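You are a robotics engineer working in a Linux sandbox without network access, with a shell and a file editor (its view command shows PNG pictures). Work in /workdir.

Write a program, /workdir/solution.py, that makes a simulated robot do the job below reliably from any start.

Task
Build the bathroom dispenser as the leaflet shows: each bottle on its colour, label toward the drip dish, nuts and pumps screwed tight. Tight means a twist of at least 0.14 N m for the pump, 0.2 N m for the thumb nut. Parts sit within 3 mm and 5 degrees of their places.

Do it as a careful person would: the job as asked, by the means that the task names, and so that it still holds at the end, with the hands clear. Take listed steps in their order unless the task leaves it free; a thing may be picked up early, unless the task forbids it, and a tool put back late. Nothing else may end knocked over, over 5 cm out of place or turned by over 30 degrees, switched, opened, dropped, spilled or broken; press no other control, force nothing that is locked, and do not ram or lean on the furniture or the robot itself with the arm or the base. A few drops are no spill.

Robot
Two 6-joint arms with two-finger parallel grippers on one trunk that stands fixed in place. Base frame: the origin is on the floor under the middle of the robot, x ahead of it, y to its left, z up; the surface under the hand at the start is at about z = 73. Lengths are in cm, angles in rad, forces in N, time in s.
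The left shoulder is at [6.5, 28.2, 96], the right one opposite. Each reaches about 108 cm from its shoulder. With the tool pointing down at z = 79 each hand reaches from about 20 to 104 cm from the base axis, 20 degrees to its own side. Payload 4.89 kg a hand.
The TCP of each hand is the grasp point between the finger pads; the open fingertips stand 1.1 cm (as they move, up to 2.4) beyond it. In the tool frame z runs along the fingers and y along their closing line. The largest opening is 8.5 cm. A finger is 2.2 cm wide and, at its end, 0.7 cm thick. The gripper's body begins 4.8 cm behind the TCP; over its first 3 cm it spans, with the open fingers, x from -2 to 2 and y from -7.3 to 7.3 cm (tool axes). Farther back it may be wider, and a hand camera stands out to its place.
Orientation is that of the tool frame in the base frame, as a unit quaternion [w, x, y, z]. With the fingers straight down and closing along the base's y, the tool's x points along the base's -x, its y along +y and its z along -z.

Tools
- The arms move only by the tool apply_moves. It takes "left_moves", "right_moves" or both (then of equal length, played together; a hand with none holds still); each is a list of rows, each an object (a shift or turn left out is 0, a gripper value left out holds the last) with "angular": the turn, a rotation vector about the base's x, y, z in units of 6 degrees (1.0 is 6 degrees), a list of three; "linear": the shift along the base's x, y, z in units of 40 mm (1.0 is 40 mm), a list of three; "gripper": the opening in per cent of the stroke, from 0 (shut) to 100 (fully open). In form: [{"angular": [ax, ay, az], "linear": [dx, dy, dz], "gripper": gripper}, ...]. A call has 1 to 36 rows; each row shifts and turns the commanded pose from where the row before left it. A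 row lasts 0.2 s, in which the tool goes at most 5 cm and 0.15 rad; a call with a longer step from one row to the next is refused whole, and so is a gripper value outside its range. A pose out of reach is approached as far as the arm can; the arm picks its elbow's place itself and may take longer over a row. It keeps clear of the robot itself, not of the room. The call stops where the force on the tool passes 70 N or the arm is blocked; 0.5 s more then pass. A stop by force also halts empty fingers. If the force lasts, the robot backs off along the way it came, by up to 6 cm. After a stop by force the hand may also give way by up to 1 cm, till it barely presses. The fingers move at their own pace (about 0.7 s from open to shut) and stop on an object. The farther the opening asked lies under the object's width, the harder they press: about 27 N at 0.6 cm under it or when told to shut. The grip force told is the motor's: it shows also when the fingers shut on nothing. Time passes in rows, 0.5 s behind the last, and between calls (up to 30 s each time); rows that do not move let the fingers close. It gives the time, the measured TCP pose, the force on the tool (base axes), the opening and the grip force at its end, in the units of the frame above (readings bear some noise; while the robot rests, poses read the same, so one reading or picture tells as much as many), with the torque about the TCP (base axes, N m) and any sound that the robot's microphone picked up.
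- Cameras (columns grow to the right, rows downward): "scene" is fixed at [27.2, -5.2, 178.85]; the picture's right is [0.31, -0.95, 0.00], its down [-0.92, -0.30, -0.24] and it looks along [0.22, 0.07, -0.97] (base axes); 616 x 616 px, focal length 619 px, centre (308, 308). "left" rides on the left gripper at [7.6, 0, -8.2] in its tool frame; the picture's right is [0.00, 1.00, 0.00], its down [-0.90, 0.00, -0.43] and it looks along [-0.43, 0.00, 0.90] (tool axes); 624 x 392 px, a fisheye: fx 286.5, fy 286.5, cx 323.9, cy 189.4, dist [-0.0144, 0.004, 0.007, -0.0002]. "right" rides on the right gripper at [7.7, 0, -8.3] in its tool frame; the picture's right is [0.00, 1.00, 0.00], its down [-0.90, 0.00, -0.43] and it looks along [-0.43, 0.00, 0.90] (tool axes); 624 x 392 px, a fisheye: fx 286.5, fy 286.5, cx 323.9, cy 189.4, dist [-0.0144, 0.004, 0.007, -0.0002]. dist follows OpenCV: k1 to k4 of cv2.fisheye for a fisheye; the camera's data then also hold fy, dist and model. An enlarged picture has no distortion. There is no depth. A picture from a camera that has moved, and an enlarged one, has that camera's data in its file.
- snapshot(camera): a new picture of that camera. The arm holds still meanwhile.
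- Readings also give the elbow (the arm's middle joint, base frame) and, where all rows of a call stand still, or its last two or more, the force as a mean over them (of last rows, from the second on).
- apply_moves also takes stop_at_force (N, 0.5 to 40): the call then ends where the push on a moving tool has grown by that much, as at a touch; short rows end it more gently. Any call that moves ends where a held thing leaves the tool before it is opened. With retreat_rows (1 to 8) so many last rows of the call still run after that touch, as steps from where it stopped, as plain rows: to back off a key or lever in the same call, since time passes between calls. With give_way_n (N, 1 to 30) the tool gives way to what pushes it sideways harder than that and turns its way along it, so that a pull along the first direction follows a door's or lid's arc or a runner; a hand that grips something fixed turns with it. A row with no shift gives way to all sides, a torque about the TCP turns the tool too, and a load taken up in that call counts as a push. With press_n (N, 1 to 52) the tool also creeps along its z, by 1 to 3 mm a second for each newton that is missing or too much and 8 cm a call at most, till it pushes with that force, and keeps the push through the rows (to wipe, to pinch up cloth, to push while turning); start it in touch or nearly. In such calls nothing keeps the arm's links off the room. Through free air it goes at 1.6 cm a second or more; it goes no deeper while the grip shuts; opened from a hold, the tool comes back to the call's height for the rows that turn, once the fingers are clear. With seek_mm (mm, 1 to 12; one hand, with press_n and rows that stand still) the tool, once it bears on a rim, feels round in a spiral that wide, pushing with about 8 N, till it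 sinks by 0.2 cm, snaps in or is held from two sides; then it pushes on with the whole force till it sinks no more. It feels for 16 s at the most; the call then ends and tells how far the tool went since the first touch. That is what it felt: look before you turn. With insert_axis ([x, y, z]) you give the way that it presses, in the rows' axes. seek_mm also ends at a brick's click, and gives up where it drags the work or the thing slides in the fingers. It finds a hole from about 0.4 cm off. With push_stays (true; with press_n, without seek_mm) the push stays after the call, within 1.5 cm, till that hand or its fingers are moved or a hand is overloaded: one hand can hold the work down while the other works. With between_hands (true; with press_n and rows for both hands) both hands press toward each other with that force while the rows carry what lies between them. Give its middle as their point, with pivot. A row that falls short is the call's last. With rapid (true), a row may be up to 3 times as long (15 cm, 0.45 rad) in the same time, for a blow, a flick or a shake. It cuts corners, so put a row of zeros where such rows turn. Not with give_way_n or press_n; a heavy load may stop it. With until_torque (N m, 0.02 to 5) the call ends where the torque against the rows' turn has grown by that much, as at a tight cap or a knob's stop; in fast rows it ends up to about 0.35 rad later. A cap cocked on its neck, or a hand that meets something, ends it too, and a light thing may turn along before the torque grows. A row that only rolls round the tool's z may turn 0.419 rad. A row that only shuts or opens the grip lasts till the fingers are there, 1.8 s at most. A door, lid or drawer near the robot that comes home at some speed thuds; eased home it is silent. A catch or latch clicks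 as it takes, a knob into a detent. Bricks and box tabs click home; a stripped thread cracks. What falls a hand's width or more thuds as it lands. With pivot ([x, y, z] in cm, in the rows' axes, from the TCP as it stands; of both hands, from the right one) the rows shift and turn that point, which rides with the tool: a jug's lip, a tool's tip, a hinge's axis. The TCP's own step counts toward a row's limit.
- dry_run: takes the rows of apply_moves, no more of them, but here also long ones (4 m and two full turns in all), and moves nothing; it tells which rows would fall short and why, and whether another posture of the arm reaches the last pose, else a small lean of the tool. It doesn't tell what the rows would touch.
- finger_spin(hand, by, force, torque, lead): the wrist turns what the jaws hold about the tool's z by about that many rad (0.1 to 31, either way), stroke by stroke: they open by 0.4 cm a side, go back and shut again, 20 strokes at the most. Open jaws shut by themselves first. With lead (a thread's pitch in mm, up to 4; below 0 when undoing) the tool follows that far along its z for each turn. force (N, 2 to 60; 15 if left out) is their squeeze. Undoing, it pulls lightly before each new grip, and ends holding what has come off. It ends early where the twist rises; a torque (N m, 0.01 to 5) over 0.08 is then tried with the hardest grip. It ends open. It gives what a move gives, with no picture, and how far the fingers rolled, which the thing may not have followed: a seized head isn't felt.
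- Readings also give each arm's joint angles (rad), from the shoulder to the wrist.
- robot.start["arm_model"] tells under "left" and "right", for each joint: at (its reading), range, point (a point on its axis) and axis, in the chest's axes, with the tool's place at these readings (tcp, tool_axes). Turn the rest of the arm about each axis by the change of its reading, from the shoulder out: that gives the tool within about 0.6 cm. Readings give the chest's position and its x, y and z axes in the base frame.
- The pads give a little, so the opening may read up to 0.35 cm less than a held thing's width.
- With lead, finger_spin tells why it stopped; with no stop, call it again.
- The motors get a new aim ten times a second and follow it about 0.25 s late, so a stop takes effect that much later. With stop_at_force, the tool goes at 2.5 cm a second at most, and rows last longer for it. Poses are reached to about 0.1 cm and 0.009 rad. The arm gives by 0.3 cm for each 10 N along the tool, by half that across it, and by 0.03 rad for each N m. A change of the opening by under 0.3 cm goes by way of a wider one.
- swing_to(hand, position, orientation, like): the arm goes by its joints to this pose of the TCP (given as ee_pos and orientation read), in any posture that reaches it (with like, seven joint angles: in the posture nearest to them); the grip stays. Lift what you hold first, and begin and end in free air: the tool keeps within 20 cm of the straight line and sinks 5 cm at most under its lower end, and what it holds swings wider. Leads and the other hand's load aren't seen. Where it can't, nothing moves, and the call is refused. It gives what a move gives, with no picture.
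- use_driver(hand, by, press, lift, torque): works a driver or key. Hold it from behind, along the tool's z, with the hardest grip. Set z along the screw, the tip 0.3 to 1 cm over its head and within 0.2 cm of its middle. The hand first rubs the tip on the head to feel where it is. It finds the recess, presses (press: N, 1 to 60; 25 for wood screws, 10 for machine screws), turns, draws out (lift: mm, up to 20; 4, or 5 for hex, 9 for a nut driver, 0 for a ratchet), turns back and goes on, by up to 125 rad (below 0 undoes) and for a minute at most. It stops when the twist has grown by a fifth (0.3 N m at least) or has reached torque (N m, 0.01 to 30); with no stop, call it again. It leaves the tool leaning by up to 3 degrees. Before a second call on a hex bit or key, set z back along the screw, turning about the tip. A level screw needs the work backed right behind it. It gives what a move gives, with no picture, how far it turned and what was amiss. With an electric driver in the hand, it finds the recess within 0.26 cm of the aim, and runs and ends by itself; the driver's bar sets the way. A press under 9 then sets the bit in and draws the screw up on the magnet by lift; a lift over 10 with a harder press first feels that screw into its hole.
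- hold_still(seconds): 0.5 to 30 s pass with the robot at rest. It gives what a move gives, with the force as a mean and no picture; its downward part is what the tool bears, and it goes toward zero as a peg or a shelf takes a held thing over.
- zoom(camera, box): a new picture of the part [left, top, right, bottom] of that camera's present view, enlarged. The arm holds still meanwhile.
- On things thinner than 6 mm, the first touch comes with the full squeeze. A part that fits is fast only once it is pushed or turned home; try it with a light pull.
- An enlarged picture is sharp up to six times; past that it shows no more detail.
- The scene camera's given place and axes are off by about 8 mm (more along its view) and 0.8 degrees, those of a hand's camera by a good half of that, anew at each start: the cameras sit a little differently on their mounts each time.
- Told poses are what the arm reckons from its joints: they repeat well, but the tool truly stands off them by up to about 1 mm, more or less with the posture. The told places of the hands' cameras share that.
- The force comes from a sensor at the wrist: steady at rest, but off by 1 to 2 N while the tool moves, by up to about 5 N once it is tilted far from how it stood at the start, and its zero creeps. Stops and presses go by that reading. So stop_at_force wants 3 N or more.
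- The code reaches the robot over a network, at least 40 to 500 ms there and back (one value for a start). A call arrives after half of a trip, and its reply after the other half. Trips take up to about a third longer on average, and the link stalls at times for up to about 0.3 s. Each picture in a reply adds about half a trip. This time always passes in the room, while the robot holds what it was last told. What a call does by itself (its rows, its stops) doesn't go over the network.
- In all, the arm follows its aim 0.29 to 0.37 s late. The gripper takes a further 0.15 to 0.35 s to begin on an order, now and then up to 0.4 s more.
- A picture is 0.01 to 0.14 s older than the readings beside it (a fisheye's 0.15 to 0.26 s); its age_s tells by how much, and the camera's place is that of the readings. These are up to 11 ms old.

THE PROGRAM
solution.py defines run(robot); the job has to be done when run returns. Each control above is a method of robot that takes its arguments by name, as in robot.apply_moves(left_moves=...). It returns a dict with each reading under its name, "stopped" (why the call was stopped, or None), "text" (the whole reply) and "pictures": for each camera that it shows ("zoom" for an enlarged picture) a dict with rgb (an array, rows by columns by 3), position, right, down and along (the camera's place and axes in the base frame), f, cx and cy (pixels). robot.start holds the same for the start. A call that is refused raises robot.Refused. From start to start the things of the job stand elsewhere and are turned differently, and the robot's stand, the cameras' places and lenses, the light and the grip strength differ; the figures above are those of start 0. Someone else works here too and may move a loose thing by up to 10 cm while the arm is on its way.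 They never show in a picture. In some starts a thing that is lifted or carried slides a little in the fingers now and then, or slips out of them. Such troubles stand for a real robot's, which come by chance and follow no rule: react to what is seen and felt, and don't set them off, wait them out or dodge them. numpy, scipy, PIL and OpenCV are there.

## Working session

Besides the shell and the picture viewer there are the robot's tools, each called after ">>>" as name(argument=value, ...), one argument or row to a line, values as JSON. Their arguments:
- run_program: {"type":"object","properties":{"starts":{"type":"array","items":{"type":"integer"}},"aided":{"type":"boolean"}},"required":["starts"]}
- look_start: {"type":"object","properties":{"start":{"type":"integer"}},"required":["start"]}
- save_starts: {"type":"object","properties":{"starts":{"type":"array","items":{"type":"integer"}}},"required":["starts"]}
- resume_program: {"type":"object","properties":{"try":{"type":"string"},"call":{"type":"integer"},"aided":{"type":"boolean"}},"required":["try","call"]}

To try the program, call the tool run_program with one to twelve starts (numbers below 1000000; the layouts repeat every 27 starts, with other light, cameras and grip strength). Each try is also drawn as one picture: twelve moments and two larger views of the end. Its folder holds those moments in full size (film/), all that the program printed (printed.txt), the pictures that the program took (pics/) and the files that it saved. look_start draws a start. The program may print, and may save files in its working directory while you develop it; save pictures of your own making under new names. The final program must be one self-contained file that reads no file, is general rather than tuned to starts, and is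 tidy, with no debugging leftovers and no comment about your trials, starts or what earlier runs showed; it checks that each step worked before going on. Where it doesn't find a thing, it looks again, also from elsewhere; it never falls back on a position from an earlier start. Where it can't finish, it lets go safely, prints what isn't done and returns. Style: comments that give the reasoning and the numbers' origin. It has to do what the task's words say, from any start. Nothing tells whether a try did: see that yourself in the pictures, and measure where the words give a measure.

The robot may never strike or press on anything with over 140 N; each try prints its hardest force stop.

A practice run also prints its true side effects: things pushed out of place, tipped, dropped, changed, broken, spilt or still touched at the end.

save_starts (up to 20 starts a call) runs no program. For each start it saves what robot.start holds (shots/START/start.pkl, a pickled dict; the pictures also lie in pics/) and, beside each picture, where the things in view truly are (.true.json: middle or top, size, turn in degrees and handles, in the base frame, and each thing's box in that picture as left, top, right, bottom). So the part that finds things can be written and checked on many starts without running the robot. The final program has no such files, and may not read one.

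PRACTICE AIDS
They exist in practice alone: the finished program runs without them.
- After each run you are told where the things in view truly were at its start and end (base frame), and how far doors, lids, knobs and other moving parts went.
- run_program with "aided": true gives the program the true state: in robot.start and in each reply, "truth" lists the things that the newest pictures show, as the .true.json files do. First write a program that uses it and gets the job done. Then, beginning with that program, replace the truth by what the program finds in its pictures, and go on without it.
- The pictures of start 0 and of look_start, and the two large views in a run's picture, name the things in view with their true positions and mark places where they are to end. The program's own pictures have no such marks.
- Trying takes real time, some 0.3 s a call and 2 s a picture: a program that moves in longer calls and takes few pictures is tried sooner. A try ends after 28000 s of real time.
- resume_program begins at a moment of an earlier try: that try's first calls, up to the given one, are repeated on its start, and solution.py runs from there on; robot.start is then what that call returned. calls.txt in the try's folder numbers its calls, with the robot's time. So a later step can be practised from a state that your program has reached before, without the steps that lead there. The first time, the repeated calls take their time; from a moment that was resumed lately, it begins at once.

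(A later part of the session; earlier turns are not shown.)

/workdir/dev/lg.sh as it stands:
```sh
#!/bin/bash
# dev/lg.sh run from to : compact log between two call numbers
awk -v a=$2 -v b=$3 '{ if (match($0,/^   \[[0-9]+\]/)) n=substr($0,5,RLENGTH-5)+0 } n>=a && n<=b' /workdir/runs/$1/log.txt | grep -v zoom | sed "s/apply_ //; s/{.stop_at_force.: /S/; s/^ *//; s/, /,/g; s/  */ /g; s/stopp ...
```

```bash
cd /workdir; dev/lg.sh 026_start16 43 156 200 | cut -c1-140 | grep -vE "^fit (BOTTLE|SLEEVE|NUT|PUMP|BAR|None v1)" | sed -n '12,100p'
```

```text
fit BASE v1 s0.77 [70.39 5.38 74.26] yaw -0.3 tilt 0.1 d [0.18 0. 1.26] 0.1
fit BASE v1 s0.71 [70.21 3.97 71.91] yaw -0.2 tilt 0.2 d [-0. -1.4 -1.09] 0.2
fit BASE v1 s0.64 [69.97 6.31 74.36] yaw -0.5 tilt 0.4 d [-0.24 0.93 1.36] 0.5
fit BASE v1 s0.72 [71.39 5.78 73.26] yaw 0.2 tilt 0.8 d [1.18 0.41 0.26] 0.9
fit BASE v1 s0.73 [71.37 5.79 73.2 ] yaw 0.0 tilt 0.8 d [1.16 0.41 0.2 ] 0.8
fit BASE v1 s0.89 [71.19 6.55 71.75] yaw 0.5 tilt 0.1 d [ 0.98 1.18 -1.25] 0.8
fit BASE v1 s0.96 [71.62 6.25 72.51] yaw 0.2 tilt 0.8 d [ 1.41 0.88 -0.49] 0.9
fit BASE v1 s0.78 [70.9 6.01 72.96] yaw 0.1 tilt 0.2 d [-0.01 -0. 0.01] 0.2
fit BASE v1 s0.69 [70.9 6.01 72.95] yaw 0.1 tilt 0.2 d [-0.01 -0. 0.01] 0.2
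fit BASE v1 s0.74 [70.9 6.01 72.96] yaw 0.0 tilt 0.1 d [-0.01 -0. 0.01] 0.1
fit BASE v1 s0.71 [70.93 6.03 72.9 ] yaw 0.1 tilt 0.1 d [ 0.01 0.02 -0.05] 0.1
fit BASE v1 s0.70 [70.89 6. 72.95] yaw -0.0 tilt 0.5 d [-0.02 -0.01 -0. ] 0.5
fit BASE v1 s0.70 [70.93 6.01 73.02] yaw 0.1 tilt 0.1 d [ 0.02 -0.01 0.07] 0.1
fit BASE v1 s0.65 [71.06 6.12 72.71] yaw 0.6 tilt 0.6 d [ 0.15 0.11 -0.24] 0.8
fit BASE v1 s0.67 [70.9 6.01 73.03] yaw 0.1 tilt 0.1 d [-0.01 0. 0.08] 0.1
fit BASE v1 s0.72 [70.91 5.98 72.94] yaw 0.1 tilt 0.2 d [ 0. -0.03 -0.01] 0.2
fit BASE v1 s0.74 [70.9 6.01 73.06] yaw 0.1 tilt 0.1 d [-0.01 -0.01 0.11] 0.1
fit BASE v1 s0.72 [70.93 5.99 72.91] yaw -0.1 tilt 0.1 d [ 0.02 -0.02 -0.04] 0.2
fit BASE v1 s0.77 [70.92 6.02 72.96] yaw 0.1 tilt 0.1 d [0. 0.01 0.01] 0.1
fit BASE v1 s0.73 [71.02 6.05 73. ] yaw 0.2 tilt 0.1 d [0.1 0.04 0.06] 0.2
fit BASE v1 s0.77 [70.96 6. 72.8 ] yaw 0.0 tilt 0.0 d [ 0.05 -0.02 -0.15] 0.0
fit BASE v1 s0.71 [70.86 5.98 73.05] yaw 0.1 tilt 0.2 d [-0.05 -0.03 0.1 ] 0.2
fit BASE v1 s0.73 [70.94 6. 73.01] yaw 0.1 tilt 0.2 d [ 0.03 -0.01 0.06] 0.2
fit BASE v1 s0.91 [70.91 5.75 73.36] yaw 0.1 tilt 0.3 d [ 0. -0.26 0.41] 0.3
fit BASE v1 s0.96 [71.1 6.42 72.43] yaw 0.1 tilt 0.4 d [ 0.19 0.4 -0.52] 0.4
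fit BASE v1 s0.78 [70.91 6.01 72.99] yaw 0.1 tilt 0.2 d [-0.01 -0. 0.01] 0.2
fit BASE v1 s0.69 [70.9 6.01 72.99] yaw 0.1 tilt 0.2 d [-0.01 -0. 0. ] 0.2
fit BASE v1 s0.74 [70.9 6.01 73. ] yaw 0.0 tilt 0.1 d [-0.01 -0. 0.01] 0.1
fit BASE v1 s0.71 [70.93 6.03 72.94] yaw 0.1 tilt 0.1 d [ 0.01 0.02 -0.05] 0.1
fit BASE v1 s0.70 [70.89 6. 72.98] yaw -0.0 tilt 0.5 d [-0.03 -0.01 -0. ] 0.5
fit BASE v1 s0.70 [70.93 5.98 73.03] yaw 0.0 tilt 0.1 d [ 0.01 -0.03 0.04] 0.1
fit BASE v1 s0.64 [70.99 6.1 72.84] yaw 0.5 tilt 0.4 d [ 0.07 0.08 -0.14] 0.5
fit BASE v1 s0.68 [70.9 6.02 73.06] yaw 0.1 tilt 0.0 d [-0.01 0. 0.08] 0.1
fit BASE v1 s0.72 [70.91 5.99 72.97] yaw 0.0 tilt 0.3 d [ 0. -0.03 -0.02] 0.3
fit BASE v1 s0.74 [70.9 6. 73.09] yaw 0.1 tilt 0.1 d [-0.01 -0.02 0.1 ] 0.1
fit BASE v1 s0.72 [70.93 5.99 72.95] yaw -0.1 tilt 0.1 d [ 0.02 -0.02 -0.04] 0.2
fit BASE v1 s0.77 [70.92 6.02 73. ] yaw 0.1 tilt 0.1 d [0. 0.01 0.01] 0.1
fit BASE v1 s0.73 [71.02 6.05 73.04] yaw 0.2 tilt 0.1 d [0.1 0.04 0.06] 0.2
fit BASE v1 s0.77 [70.97 5.99 72.81] yaw 0.0 tilt 0.1 d [ 0.05 -0.03 -0.18] 0.1
fit BASE v1 s0.71 [70.87 5.98 73.08] yaw 0.1 tilt 0.2 d [-0.04 -0.03 0.09] 0.2
fit BASE v1 s0.73 [70.93 6.01 73.03] yaw 0.1 tilt 0.2 d [ 0.02 -0.01 0.05] 0.2
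fit BASE v1 s0.91 [70.92 5.76 73.38] yaw 0.1 tilt 0.3 d [ 0.01 -0.25 0.4 ] 0.3
fit BASE v1 s0.96 [71.12 6.42 72.45] yaw 0.1 tilt 0.4 d [ 0.21 0.4 -0.54] 0.4
fit BASE v1 s0.78 [70.91 6.01 73.01] yaw 0.1 tilt 0.2 d [-0.01 -0. 0.01] 0.2
fit BASE v1 s0.69 [70.9 6.01 73.01] yaw 0.1 tilt 0.2 d [-0.01 -0. 0. ] 0.2
fit BASE v1 s0.74 [70.9 6.01 73.02] yaw 0.0 tilt 0.1 d [-0.01 -0. 0.01] 0.1
fit BASE v1 s0.71 [70.93 6.03 72.96] yaw 0.1 tilt 0.1 d [ 0.01 0.02 -0.05] 0.1
fit BASE v1 s0.70 [70.89 6. 73. ] yaw -0.0 tilt 0.5 d [-0.03 -0.01 -0.01] 0.5
fit BASE v1 s0.70 [70.93 5.99 73.06] yaw 0.0 tilt 0.1 d [ 0.02 -0.02 0.05] 0.1
fit BASE v1 s0.64 [71.01 6.1 72.81] yaw 0.5 tilt 0.4 d [ 0.09 0.08 -0.19] 0.6
fit BASE v1 s0.68 [70.9 6.01 73.07] yaw 0.1 tilt 0.0 d [-0.01 0. 0.06] 0.1
fit BASE v1 s0.72 [70.91 5.99 72.98] yaw 0.0 tilt 0.2 d [-0. -0.02 -0.03] 0.2
fit BASE v1 s0.74 [70.9 6. 73.1] yaw 0.1 tilt 0.1 d [-0.01 -0.01 0.09] 0.1
fit BASE v1 s0.72 [70.93 5.99 72.97] yaw -0.1 tilt 0.1 d [ 0.02 -0.02 -0.04] 0.2
fit BASE v1 s0.77 [70.92 6.02 73.02] yaw 0.1 tilt 0.1 d [0. 0.01 0.01] 0.1
fit BASE v1 s0.73 [71.02 6.05 73.06] yaw 0.2 tilt 0.1 d [0.11 0.04 0.05] 0.2
fit BASE v1 s0.76 [70.98 5.95 72.78] yaw 0.0 tilt 0.1 d [ 0.07 -0.06 -0.23] 0.1
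fit BASE v1 s0.71 [70.88 5.98 73.08] yaw 0.1 tilt 0.2 d [-0.03 -0.03 0.08] 0.2
fit BASE v1 s0.73 [70.93 6.01 73.05] yaw 0.1 tilt 0.2 d [ 0.02 -0. 0.04] 0.2
fit BASE v1 s0.91 [70.93 5.76 73.4 ] yaw 0.1 tilt 0.3 d [ 0.01 -0.25 0.39] 0.3
fit BASE v1 s0.96 [71.13 6.42 72.44] yaw 0.1 tilt 0.3 d [ 0.21 0.41 -0.56] 0.3
fit LEAFLET v6 s0.91 [87.89 5.97 72.99] yaw 4.1 tilt 0.0 d [ 0.18 -0.04 -0.01] 0.4
fit LEAFLET v6 s0.35 [64.36 12.81 73.06] yaw 0.2 tilt 0.0 d [ 0.05 -0.01 0.05] 0.3
fit LEAFLET v6 s0.77 [87.67 9.22 72.98] yaw 4.0 tilt 0.0 d [ 0.15 0. -0.02] 0.4
fit LEAFLET v6 s0.34 [64.34 16.87 73.01] yaw 0.3 tilt 0.0 d [0.03 0.26 0.01] 0.3
fit RACK v6 s0.79 [ 69.92 -24.51 73.03] yaw 0.0 tilt 0.0 d [0.01 0.08 0.02] 0.0
fit RACK v5 s0.51 [ 62.42 -24.51 73.04] yaw 179.9 tilt 0.0 d [0.11 0.08 0.03] 0.1
fit RACK v2 s0.27 [ 73.46 -45. 73.02] yaw 180.0 tilt 0.0 d [-0.05 0.19 0.02] 0.0
fit RACK v6 s0.48 [ 73.11 -24.51 73.03] yaw 0.0 tilt 0.0 d [0.19 0.08 0.02] 0.0
fit DISH v6 s0.70 [90.14 38.23 72.99] yaw 154.3 tilt 0.0 d [ 0.23 0.02 -0.02] 0.8
STATE survey 43 {'pump': 1}
[44] 112s r n15 p[62.48,-24.21,110.48] F[-1.1,-1.5,-0.6] Tz-0.06 op8.51/0.0 
[45] 115s l n10 p[70.12,12.94,101.3] F[-0.6,-0.2,-0.8] Tz0.02 op8.51/0.0 
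[47] 118s l n10 p[62.37,36.23,110.65] F[0.9,-2.0,0.9] Tz0.03 op8.51/0.1 
[48] 123s r n16 p[65.87,5.36,106.01] F[0.0,0.0,0.4] Tz0.01 op8.51/0.0 
[50] 127s r n17 p[70.49,7.08,106.31] F[-0.8,-0.9,0.2] Tz-0.03 op8.51/0.1 
[52] 132s r n17 p[65.31,-9.52,104.34] F[0.9,0.6,0.5] Tz0.03 op8.51/0.0 
[54] 135s r n9 p[65.38,-31.62,104.24] F[1.0,0.7,0.4] Tz0.02 op8.51/0.1 
[56] 158s r n6 p[55.61,-26.23,107.87] F[1.1,-0.7,0.1] Tz-0.06 op8.51/0.1 
[58] 162s r n10 p[41.62,-12.48,99.03] F[1.0,0.8,0.9] Tz-0.03 op8.51/0.1 
[60] 166s r n14 p[37.61,-33.96,95.75] F[-0.7,-1.2,-0.1] Tz-0.03 op8.51/0.1 
[62] 169s r n8 p[50.62,-38.5,94.48] F[-0.8,-1.6,0.0] Tz-0.19 op8.51/0.1 
fit DISH v1 s0.57 [90.25 38.22 73.01] yaw 153.5 tilt 0.0 d [ 0.11 -0.01 0.02] 0.9
fit DISH v1 s0.56 [90.2 38.09 73.04] yaw 153.9 tilt 0.0 d [ 0.06 -0.14 0.05] 0.5
[64] 178s r n13 p[62.42,-24.18,110.55] F[-1.7,-2.0,-0.5] Tz-0.08 op8.51/0.0 
[65] 183s l n22 p[90.3,38.22,83.27] F[-0.4,0.4,-0.6] Tz0.0 op5.45/0.1 
fit DISH v1 s0.73 [90.2 38.24 73.02] yaw 154.3 tilt 0.0 d [-0.05 0.02 0.03] 0.8
[67] 188s l n16 S7.0} p[90.17,38.22,76.24] F[-0.5,-0.8,-0.3] Tz0.02 op5.45/0.2 
[68] 189s l n1 p[90.17,38.21,76.27] F[-0.9,-0.2,2.3] Tz0.1 op3.6/35.3 
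```

```bash
cd /workdir; dev/lg.sh 026_start16 247 315 200 | cut -c1-140 | grep -vE "^fit (BOTTLE|SLEEVE|NUT|PUMP|None v1)" | awk '!/^fit BAR/ || /s0\.[5-9]/' | head -70
```

```text
The sleeve sits 0.5 mm and 0.2 degrees off its place.
STATE sleeve 247
[248] 619s r n13 p[56.87,5.92,83.32] F[-0.1,-0.7,0.7] Tz0.01 op6.04/0.0 
fit BAR v1 s0.89 [56.91 5.96 74.17] yaw 0.1 tilt 0.0 d [ 0.03 -0.01 0.01] 0.0
[250] 624s r n16 S7.0} p[56.88,5.96,76.48] F[0.3,-0.9,0.7] Tz0.01 op6.01/0.2 
[251] 626s r n1 p[56.89,5.96,76.48] F[0.4,-0.5,0.5] Tz0.0 op4.19/35.3 
[252] 627s r n4 S25} p[56.87,5.94,78.0] F[0.6,-0.6,-1.9] Tz-0.01 op4.19/35.4 
[253] 628s r n1 p[56.84,5.92,78.41] F[0.0,-0.5,-1.8] Tz-0.01 op4.19/35.5 
[254] 633s r n16 p[73.59,6.05,91.92] F[0.1,-0.4,-1.0] Tz0.01 op4.19/35.6 
fit None v2 s0.92 [73.55 6.08 92.02] yaw -90.1 tilt 179.8 d [-0.04 0.03 0.02] 0.3
[257] 636s r n3 p[73.56,5.97,91.78] F[0.4,-0.3,-1.1] Tz0.02 op4.19/35.4 
[258] 638s r n15 S7.0} p[73.58,6.01,90.19] F[-1.7,-0.9,8.7] Tz-0.02 op1.72/8.4 STOP9
! Trying again,since the bar has left the fingers.
[259] 642s r n12 p[62.38,-24.28,110.26] F[-1.4,-1.8,-0.4] Tz-0.07 op8.51/0.1 
[260] 648s l n29 p[70.63,3.64,106.46] F[-0.6,-1.2,0.0] Tz0.07 op8.51/0.1 
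[262] 655s l n29 p[62.32,36.31,110.65] F[0.0,-2.1,0.1] Tz0.11 op8.51/0.0 
[263] 658s r n10 p[70.1,-2.09,101.13] F[0.0,-0.6,0.7] Tz0.0 op8.51/0.0 
[265] 663s r n16 p[65.95,5.37,106.05] F[0.6,-0.5,0.2] Tz-0.02 op8.51/0.0 
[267] 666s r n12 p[67.59,10.07,101.77] F[-0.1,-1.4,0.5] Tz-0.01 op8.51/0.1 
[269] 670s r n10 p[70.63,7.08,106.3] F[-0.6,-1.2,0.3] Tz-0.03 op8.51/0.1 
fit BAR v5 s0.77 [73.5 6.04 85.43] yaw 0.1 tilt 1.1 d [-0.02 0.02 -0.08] 1.1
fit BAR v5 s0.51 [73.51 0.04 85.41] yaw 0.0 tilt 1.1 d [-0.01 0.02 -0.1 ] 1.1
fit BAR v5 s0.51 [73.52 0.05 85.4 ] yaw 0.1 tilt 1.1 d [-0. 0.03 -0.11] 1.1
fit BAR v5 s0.51 [73.52 0.04 85.4 ] yaw 0.1 tilt 1.1 d [-0. 0.03 -0.11] 1.1
[271] 706s r n28 p[62.45,-24.27,110.53] F[-1.1,-2.2,-0.2] Tz-0.03 op8.51/0.2 
[272] 709s l n11 p[70.57,6.9,113.08] F[-0.5,-0.1,-1.2] Tz-0.01 op8.51/0.1 
[274] 712s l n9 p[61.1,3.06,100.69] F[-0.7,-0.3,-1.9] Tz0.02 op8.51/0.1 
[276] 716s l n12 p[69.79,-0.83,103.77] F[-1.3,1.2,-1.2] Tz-0.04 op8.51/0.1 
fit BAR v3 s0.82 [73.49 6.06 85.42] yaw 0.0 tilt 0.8 d [-0.01 0.03 -0. ] 0.4
fit BAR v3 s0.57 [73.48 12.05 85.41] yaw 0.0 tilt 1.0 d [-0. 0.02 -0.01] 0.3
fit BAR v3 s0.57 [73.48 12.05 85.41] yaw 0.0 tilt 1.0 d [-0. 0.02 -0.01] 0.3
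fit BAR v3 s0.57 [73.48 12.05 85.41] yaw 0.0 tilt 1.0 d [-0. 0.02 -0.01] 0.3
fit BAR v3 s0.65 [73.49 0.06 85.43] yaw 0.1 tilt 0.6 d [-0.02 0.02 0. ] 0.5
fit BAR v3 s0.65 [73.49 0.06 85.43] yaw 0.1 tilt 0.6 d [-0.02 0.02 0. ] 0.5
fit BAR v3 s0.65 [73.49 0.06 85.43] yaw 0.1 tilt 0.6 d [-0.02 0.02 0. ] 0.5
[278] 724s l n19 p[62.43,36.24,110.58] F[-0.2,-2.1,0.8] Tz0.1 op8.51/0.1 
[279] 727s r n12 p[73.55,6.08,94.64] F[0.5,-1.2,0.4] Tz0.0 op6.04/0.0 
fit BAR v1 s0.90 [73.49 5.99 85.44] yaw 0.1 tilt 0.8 d [ 0.01 -0.07 0.02] 0.1
[281] 732s r n16 S7.0} p[73.58,6.06,87.63] F[0.4,-0.4,1.0] Tz0.01 op6.04/0.0 
[282] 734s r n1 p[73.57,6.06,87.65] F[0.3,-0.5,1.1] Tz0.0 op4.19/35.3 
[283] 736s r n4 S25} p[73.55,6.05,89.14] F[0.5,-0.3,-1.8] Tz-0.03 op4.19/34.9 
[284] 737s r n2 p[73.59,6.06,91.67] F[0.4,-0.3,-2.0] Tz-0.02 op4.19/35.6 
[285] 739s r n3 p[73.49,6.06,91.71] F[0.3,-0.7,-1.6] Tz-0.01 op4.19/35.0 
fit None v2 s0.74 [73.49 6.14 91.95] yaw -89.5 tilt 179.3 d [-0.01 0.09 0.16] 0.5
[288] 741s r n3 p[73.56,6.04,91.61] F[0.3,-0.4,-1.2] Tz0.0 op4.19/35.1 
[289] 745s r n17 S7.0} p[73.55,5.96,88.44] F[0.1,-0.6,2.4] Tz-0.11 op4.19/35.5 STOP14
[290] 747s r n6 S20.0} p[73.55,5.96,88.43] F[-3.3,-2.5,18.9] Tz0.05 op4.19/35.4 
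The bar did not go home (0.9 cm short); lifting it to try again.
[291] 749s r n4 p[73.54,5.91,90.57] F[0.3,-0.6,-1.7] Tz-0.01 op4.19/35.3 
[292] 750s r n3 p[73.49,6.0,91.54] F[0.1,-0.7,-1.6] Tz-0.03 op4.19/34.8 
fit None v2 s0.92 [73.49 5.93 91.69] yaw -89.8 tilt 179.3 d [-0. -0.06 0.07] 0.5
[295] 753s r n3 p[73.53,6.08,91.47] F[0.3,-0.5,-1.6] Tz-0.01 op4.19/35.6 
[296] 757s r n15 S7.0} p[73.49,6.01,88.1] F[0.2,-0.7,-0.3] Tz0.0 op4.19/35.7 STOP14
[297] 758s r n5 S20.0} p[73.49,5.98,88.05] F[-0.5,-3.3,12.9] Tz0.01 op4.19/36.0 
The bar did not go home (0.5 cm short); lifting it to try again.
[298] 760s r n4 p[73.41,6.01,90.69] F[0.1,-0.4,-1.4] Tz-0.02 op4.19/35.9 
[299] 762s r n3 p[73.54,6.03,91.48] F[0.4,-0.7,-1.8] Tz0.0 op4.19/35.7 
fit None v2 s0.82 [73.53 5.99 91.54] yaw -89.4 tilt 178.9 d [-0.01 -0.04 -0.02] 1.5
[302] 764s r n3 p[73.54,6.06,91.51] F[0.6,-0.6,-1.8] Tz-0.02 op4.19/35.5 
[303] 767s r n17 S7.0} p[73.41,5.97,89.51] F[0.4,0.1,-0.3] Tz0.02 op4.19/35.2 STOP11
The bar did not go home (2.0 cm short); lifting it to try again.
[304] 769s r n3 p[73.43,5.95,91.5] F[0.5,-0.6,-1.9] Tz-0.02 op4.19/35.1 
[305] 770s r n3 p[73.51,6.03,91.54] F[0.3,-0.5,-1.8] Tz-0.02 op4.19/35.9 
fit None v2 s0.87 [73.53 6.02 91.64] yaw -89.7 tilt 178.0 d [ 0.01 -0.01 0.02] 0.1
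[308] 773s r n3 p[73.47,6.15,91.49] F[0.3,-0.8,-1.4] Tz-0.02 op4.19/35.2 
[309] 776s r n17 S7.0} p[73.44,6.1,88.61] F[0.3,-0.6,2.0] Tz0.01 op4.19/35.7 STOP14
[310] 779s r n8 S20.0} p[73.45,6.08,87.65] F[1.0,-0.2,6.2] Tz0.04 op4.19/35.5 
[311] 781s r n1 p[73.45,6.07,87.65] F[0.3,-0.6,0.9] Tz-0.01 op5.15/0.1 
[312] 784s r n7 p[73.35,6.21,94.28] F[0.2,-0.7,0.2] Tz-0.01 op5.15/0.1 
fit BAR v2 s0.83 [73.45 6.02 85.5 ] yaw 0.0 tilt 0.4 d [-0.06 0. -0.01] 0.4
```

```bash
cd /workdir; dev/lg.sh 026_start16 68 156 200 | cut -c1-130 | grep -vE "^fit (BOTTLE|SLEEVE|NUT|PUMP|BAR|BASE|LEAF|RACK|None v1)" | awk '/^\[68\]/{f=1} f' | awk '!/^fit DISH/ || /s0\.[6-9]/' | grep -v "op8.5" | head -70
```

```text
[68] 189s l n1 p[90.17,38.21,76.27] F[-0.9,-0.2,2.3] Tz0.1 op3.6/35.3 
[69] 191s l n4 S25} p[90.2,38.26,77.74] F[-0.2,-0.6,-1.5] Tz0.01 op3.6/35.7 
[70] 192s l n1 p[90.18,38.23,78.21] F[0.1,-0.4,-1.4] Tz0.01 op3.6/35.8 
[71] 202s l n36 p[67.41,6.04,81.32] F[-0.8,-0.1,-1.4] Tz0.01 op3.6/36.1 
[72] 203s l n1 p[67.41,6.05,81.29] F[-0.4,-0.4,-1.2] Tz0.02 op3.6/36.1 
fit None v2 s0.61 [67.33 6.01 81.06] yaw 89.4 tilt 178.3 d [-0.07 -0.04 -0.15] 2.0
fit None v2 s0.61 [67.31 5.96 80.92] yaw 90.0 tilt 179.5 d [-0.1 -0.1 -0.29] 0.4
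fit None v2 s0.70 [67.41 6.03 80.03] yaw 90.1 tilt 179.5 d [ 0. -0.02 -1.18] 0.6
[75] 206s l n3 p[67.37,6.04,82.46] F[-0.4,0.3,-1.4] Tz0.0 op3.6/36.1 
[76] 209s l n13 S7.0} p[67.55,6.15,79.32] F[-0.9,1.6,3.8] Tz-0.05 op3.6/35.9 
[77] 211s l n1 p[67.56,6.15,79.32] F[-0.2,-0.2,0.0] Tz0.02 op4.52/0.2 
[78] 213s l n7 p[67.49,6.19,86.01] F[-0.2,0.2,-0.8] Tz0.0 op4.52/0.0 
The dish sits 1.9 mm and 2.6 degrees off its place.
fit DISH v3 s0.68 [67.17 6.6 76.83] yaw 0.4 tilt 175.8 d [-0.18 0.35 -0.49] 1.7
fit DISH v3 s0.68 [67.17 6.6 76.83] yaw -179.6 tilt 175.8 d [-0.18 0.35 -0.49] 1.7
The dish sits 2.6 mm and 1.6 degrees off its place.
! Trying again,since the dish does not sit right.
[88] 232s r n13 p[67.22,6.49,86.08] F[-0.3,-0.1,0.3] Tz0.02 op5.45/0.0 
[90] 236s r n16 S7.0} p[67.37,6.39,79.06] F[0.0,0.3,0.8] Tz0.01 op5.41/0.0 
[91] 238s r n1 p[67.35,6.45,79.16] F[-1.5,0.4,3.8] Tz0.0 op0.0/26.3 
[92] 240s r n1 p[67.36,6.34,79.05] F[-0.1,-0.1,0.3] Tz-0.01 op5.41/0.1 
[93] 242s r n5 p[67.22,6.51,86.04] F[0.2,0.0,0.1] Tz0.01 op5.41/0.1 
! Trying again,since the fingers missed the dish.
fit DISH v5 s0.60 [67.08 -1.93 74.88] yaw -14.0 tilt 90.0 d [-0.07 -0.07 0.07] 0.1
fit DISH v5 s0.60 [67.5 -1.42 77.57] yaw 0.9 tilt 173.2 d [-0.04 0.18 0.07] 2.5
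fit DISH v5 s0.61 [67.64 -1.45 77.06] yaw -0.2 tilt 172.9 d [ 0.1 0.15 -0.44] 1.2
fit DISH v5 s0.82 [67.38 -1.38 77.52] yaw 0.3 tilt 175.7 d [-0.16 0.22 0.02] 8.8
fit DISH v5 s0.75 [67.36 -1.55 75.67] yaw 0.2 tilt 3.4 d [ 0.07 0.07 -0.05] 7.6
fit DISH v5 s0.75 [67.36 -1.55 75.67] yaw -179.8 tilt 3.4 d [ 0.07 0.07 -0.05] 7.6
fit DISH v3 s0.77 [67.38 -1.55 75.68] yaw -179.8 tilt 4.1 d [0.02 0. 0.02] 1.4
fit DISH v3 s0.85 [67.37 -1.39 77.49] yaw -179.9 tilt 175.5 d [-0.01 0.06 0.03] 1.1
fit DISH v3 s0.85 [67.37 -1.39 77.49] yaw 0.1 tilt 175.5 d [-0.01 0.06 0.03] 1.1
[112] 298s r n11 p[67.26,-0.79,86.3] F[-0.1,0.3,0.8] Tz0.01 op5.41/0.1 
fit DISH v1 s0.75 [67.4 -1.58 75.67] yaw -179.7 tilt 4.1 d [ 0.02 -0.03 -0.01] 0.1
[114] 303s r n16 S7.0} p[67.41,-1.24,79.41] F[-0.2,0.1,0.7] Tz0.01 op5.41/0.1 
[115] 305s r n1 p[67.41,-1.24,79.42] F[0.0,0.3,0.6] Tz0.0 op3.6/36.0 
[116] 307s r n4 S25} p[67.43,-1.26,80.91] F[-0.2,0.1,-1.0] Tz0.01 op3.6/35.5 
[117] 308s r n2 p[67.43,-1.27,82.45] F[0.2,0.0,-0.8] Tz0.0 op3.6/36.3 
[118] 310s r n4 p[67.42,6.14,81.72] F[0.0,-0.5,-0.3] Tz0.02 op3.6/35.7 
fit None v2 s0.76 [67.41 6.19 81.75] yaw -89.5 tilt 179.4 d [-0.01 0.05 -0.05] 1.0
[121] 312s r n3 p[67.42,5.93,81.8] F[-0.2,-0.2,-0.3] Tz0.0 op3.6/35.8 
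[122] 314s r n13 S7.0} p[67.45,6.06,80.34] F[-0.1,0.0,0.5] Tz0.01 op0.0/28.0 stopped in row 6 (right hand): the held thing left th
! Trying again,since the dish has left the fingers.
fit DISH v5 s0.71 [67.39 5.93 77.12] yaw -0.2 tilt 178.0 d [-0.07 -0.07 0.02] 2.4
fit DISH v5 s0.66 [67.38 6.01 75.3 ] yaw -0.1 tilt 2.3 d [-0.12 -0.05 -0. ] 1.9
fit DISH v5 s0.75 [67.39 5.98 75.04] yaw -0.1 tilt 0.3 d [-0.11 -0.08 -0.26] 2.4
fit DISH v5 s0.66 [67.38 6.01 75.3 ] yaw 179.9 tilt 2.3 d [-0.12 -0.05 -0. ] 1.9
fit DISH v5 s0.75 [67.39 5.98 75.04] yaw 179.9 tilt 0.3 d [-0.11 -0.08 -0.26] 2.4
fit DISH v5 s0.75 [67.39 5.98 75.04] yaw -0.1 tilt 0.3 d [-0.02 -0.03 0.04] 0.3
fit DISH v5 s0.72 [67.37 5.98 76.92] yaw -0.1 tilt 179.3 d [-0.04 -0.03 0.11] 0.7
fit DISH v5 s0.72 [67.37 5.98 76.92] yaw 179.9 tilt 179.3 d [-0.04 -0.03 0.11] 0.7
fit DISH v3 s0.73 [67.4 5.95 75. ] yaw 0.0 tilt 1.1 d [ 0.01 -0.03 -0.04] 1.1
fit DISH v3 s0.84 [67.39 5.94 76.79] yaw -0.1 tilt 179.1 d [ 0.01 -0.04 -0.05] 0.8
fit DISH v3 s0.84 [67.39 5.94 76.79] yaw 179.9 tilt 179.1 d [ 0.01 -0.04 -0.05] 0.8
[141] 370s r n11 p[67.19,5.97,85.77] F[-0.4,-0.3,0.6] Tz0.0 op5.45/0.0 
fit DISH v1 s0.74 [67.42 5.92 75.03] yaw 0.0 tilt 1.1 d [ 0.02 -0.03 0.03] 0.0
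[143] 375s r n16 S7.0} p[67.31,5.92,78.7] F[0.2,-0.2,0.8] Tz0.02 op5.45/0.1 
[144] 377s r n1 p[67.36,5.95,78.65] F[2.2,-0.4,1.5] Tz0.0 op3.6/35.6 
[145] 379s r n4 S25} p[67.32,5.96,80.22] F[0.1,-0.6,-0.9] Tz0.0 op3.6/35.8 
[146] 380s r n2 p[67.3,5.95,81.61] F[-0.2,-0.2,-0.7] Tz-0.01 op3.6/35.8 
[147] 382s r n3 p[67.38,6.04,81.72] F[-0.2,-0.6,-0.7] Tz-0.01 op3.6/35.8 
fit None v2 s0.77 [67.39 6.01 81.87] yaw -89.9 tilt 178.5 d [ 0.01 -0.02 0.07] 1.2
[150] 384s r n3 p[67.41,6.13,81.63] F[0.1,-0.3,-0.6] Tz0.01 op3.6/35.6 
[151] 388s r n13 S7.0} p[67.49,6.03,78.64] F[0.3,-0.2,1.2] Tz0.02 op3.6/36.0 STOP13
[152] 389s r n1 p[67.49,6.03,78.64] F[0.2,-0.3,0.9] Tz0.01 op4.52/0.0 
[153] 392s r n7 p[67.39,6.06,85.61] F[0.1,-0.2,0.4] Tz0.0 op4.52/0.0 
fit DISH v2 s0.79 [67.46 6.11 75.05] yaw 0.1 tilt 0.2 d [0.04 0.1 0.04] 0.2
The dish sits 1.1 mm and 0.2 degrees off its place.
STATE dish 155
```

```bash
cd /workdir; wc -l src/*.py
```

```text
   238 src/a_geometry.py
   135 src/b_models.py
   236 src/c_fit.py
   275 src/d_arm.py
   405 src/e_find.py
   488 src/f_scene.py
   239 src/g_plan.py
   359 src/h_steps.py
   147 src/i_screw.py
    63 src/z_run.py
  2585 total
# NOTES (dev only)
Leaflet: 1 base 2 dish 3 bottles 4 sleeves 5 bar 6 nuts 7 pumps; top view shows spouts toward the dish. Pockets left->right: green, cream, orange.
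27 layouts saved in shots/N (dev/m.py prints truth). Base at x 56..71,y -9..16; bar (-14,0), sleeves (+4/+11,-20.5), rack (-1,-30.5), leaflet ~(+32,-4), flask handle (-2.5,+47.8). Table z=73.
Pumps lie (head down 10 deg), or hang upright on rack edge (5,7,8,15,16,20,22,24,26), or are in the table gap (1: tilt150, 5: tilt127). Scene camera varies a lot -> use hand cameras.
apply_moves returns no pictures; zoom = 624x624 pinhole with same axes as camera. Hand camera error up to 1.2 cm along view -> self-calibrate on base (gives 0.2 mm consistency).
Dims: base 12x27x2, pockets x=2.6 pitch 6 outer 2.68 inner 2.54 top 3.3, patch 2.0; dish frame x=-3.5 outer 2.18x8.88 w .19 top 2.7; posts (2.6,+-11.6) r .38 top 14.4
bottle half 2.3 shoulder 10.4 neck r1.2 top 12.8 ri .87; label on truth -y face. pump: collar r1.62 z0..1.8, stem .45, head r1.18 z3.2..4.4, spout z4.05 len3.35, tip -8.85 r.26
nut r1.3 h1.4, r2 1.04, r3 .9 at 1.75; sleeve r.875 ri.56 h10.5; board 12x4x.75; rack 22x4x9.4 holes r.4 pitch 7.5; bar holes R1.35 r.47
Gripper: tip 1.1 open, 2.25 at 3.4cm, 2.4 shut; pad 3.75 long; finger outer = op/2+1.25; knuckle +-7.3 open(z-3.3..-9.2), 6.6 at 3.4, 6.1 shut; box x-5.3 z-7.8..-12.2; camera x6.3..9.7 z-7.9..-11.6
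```

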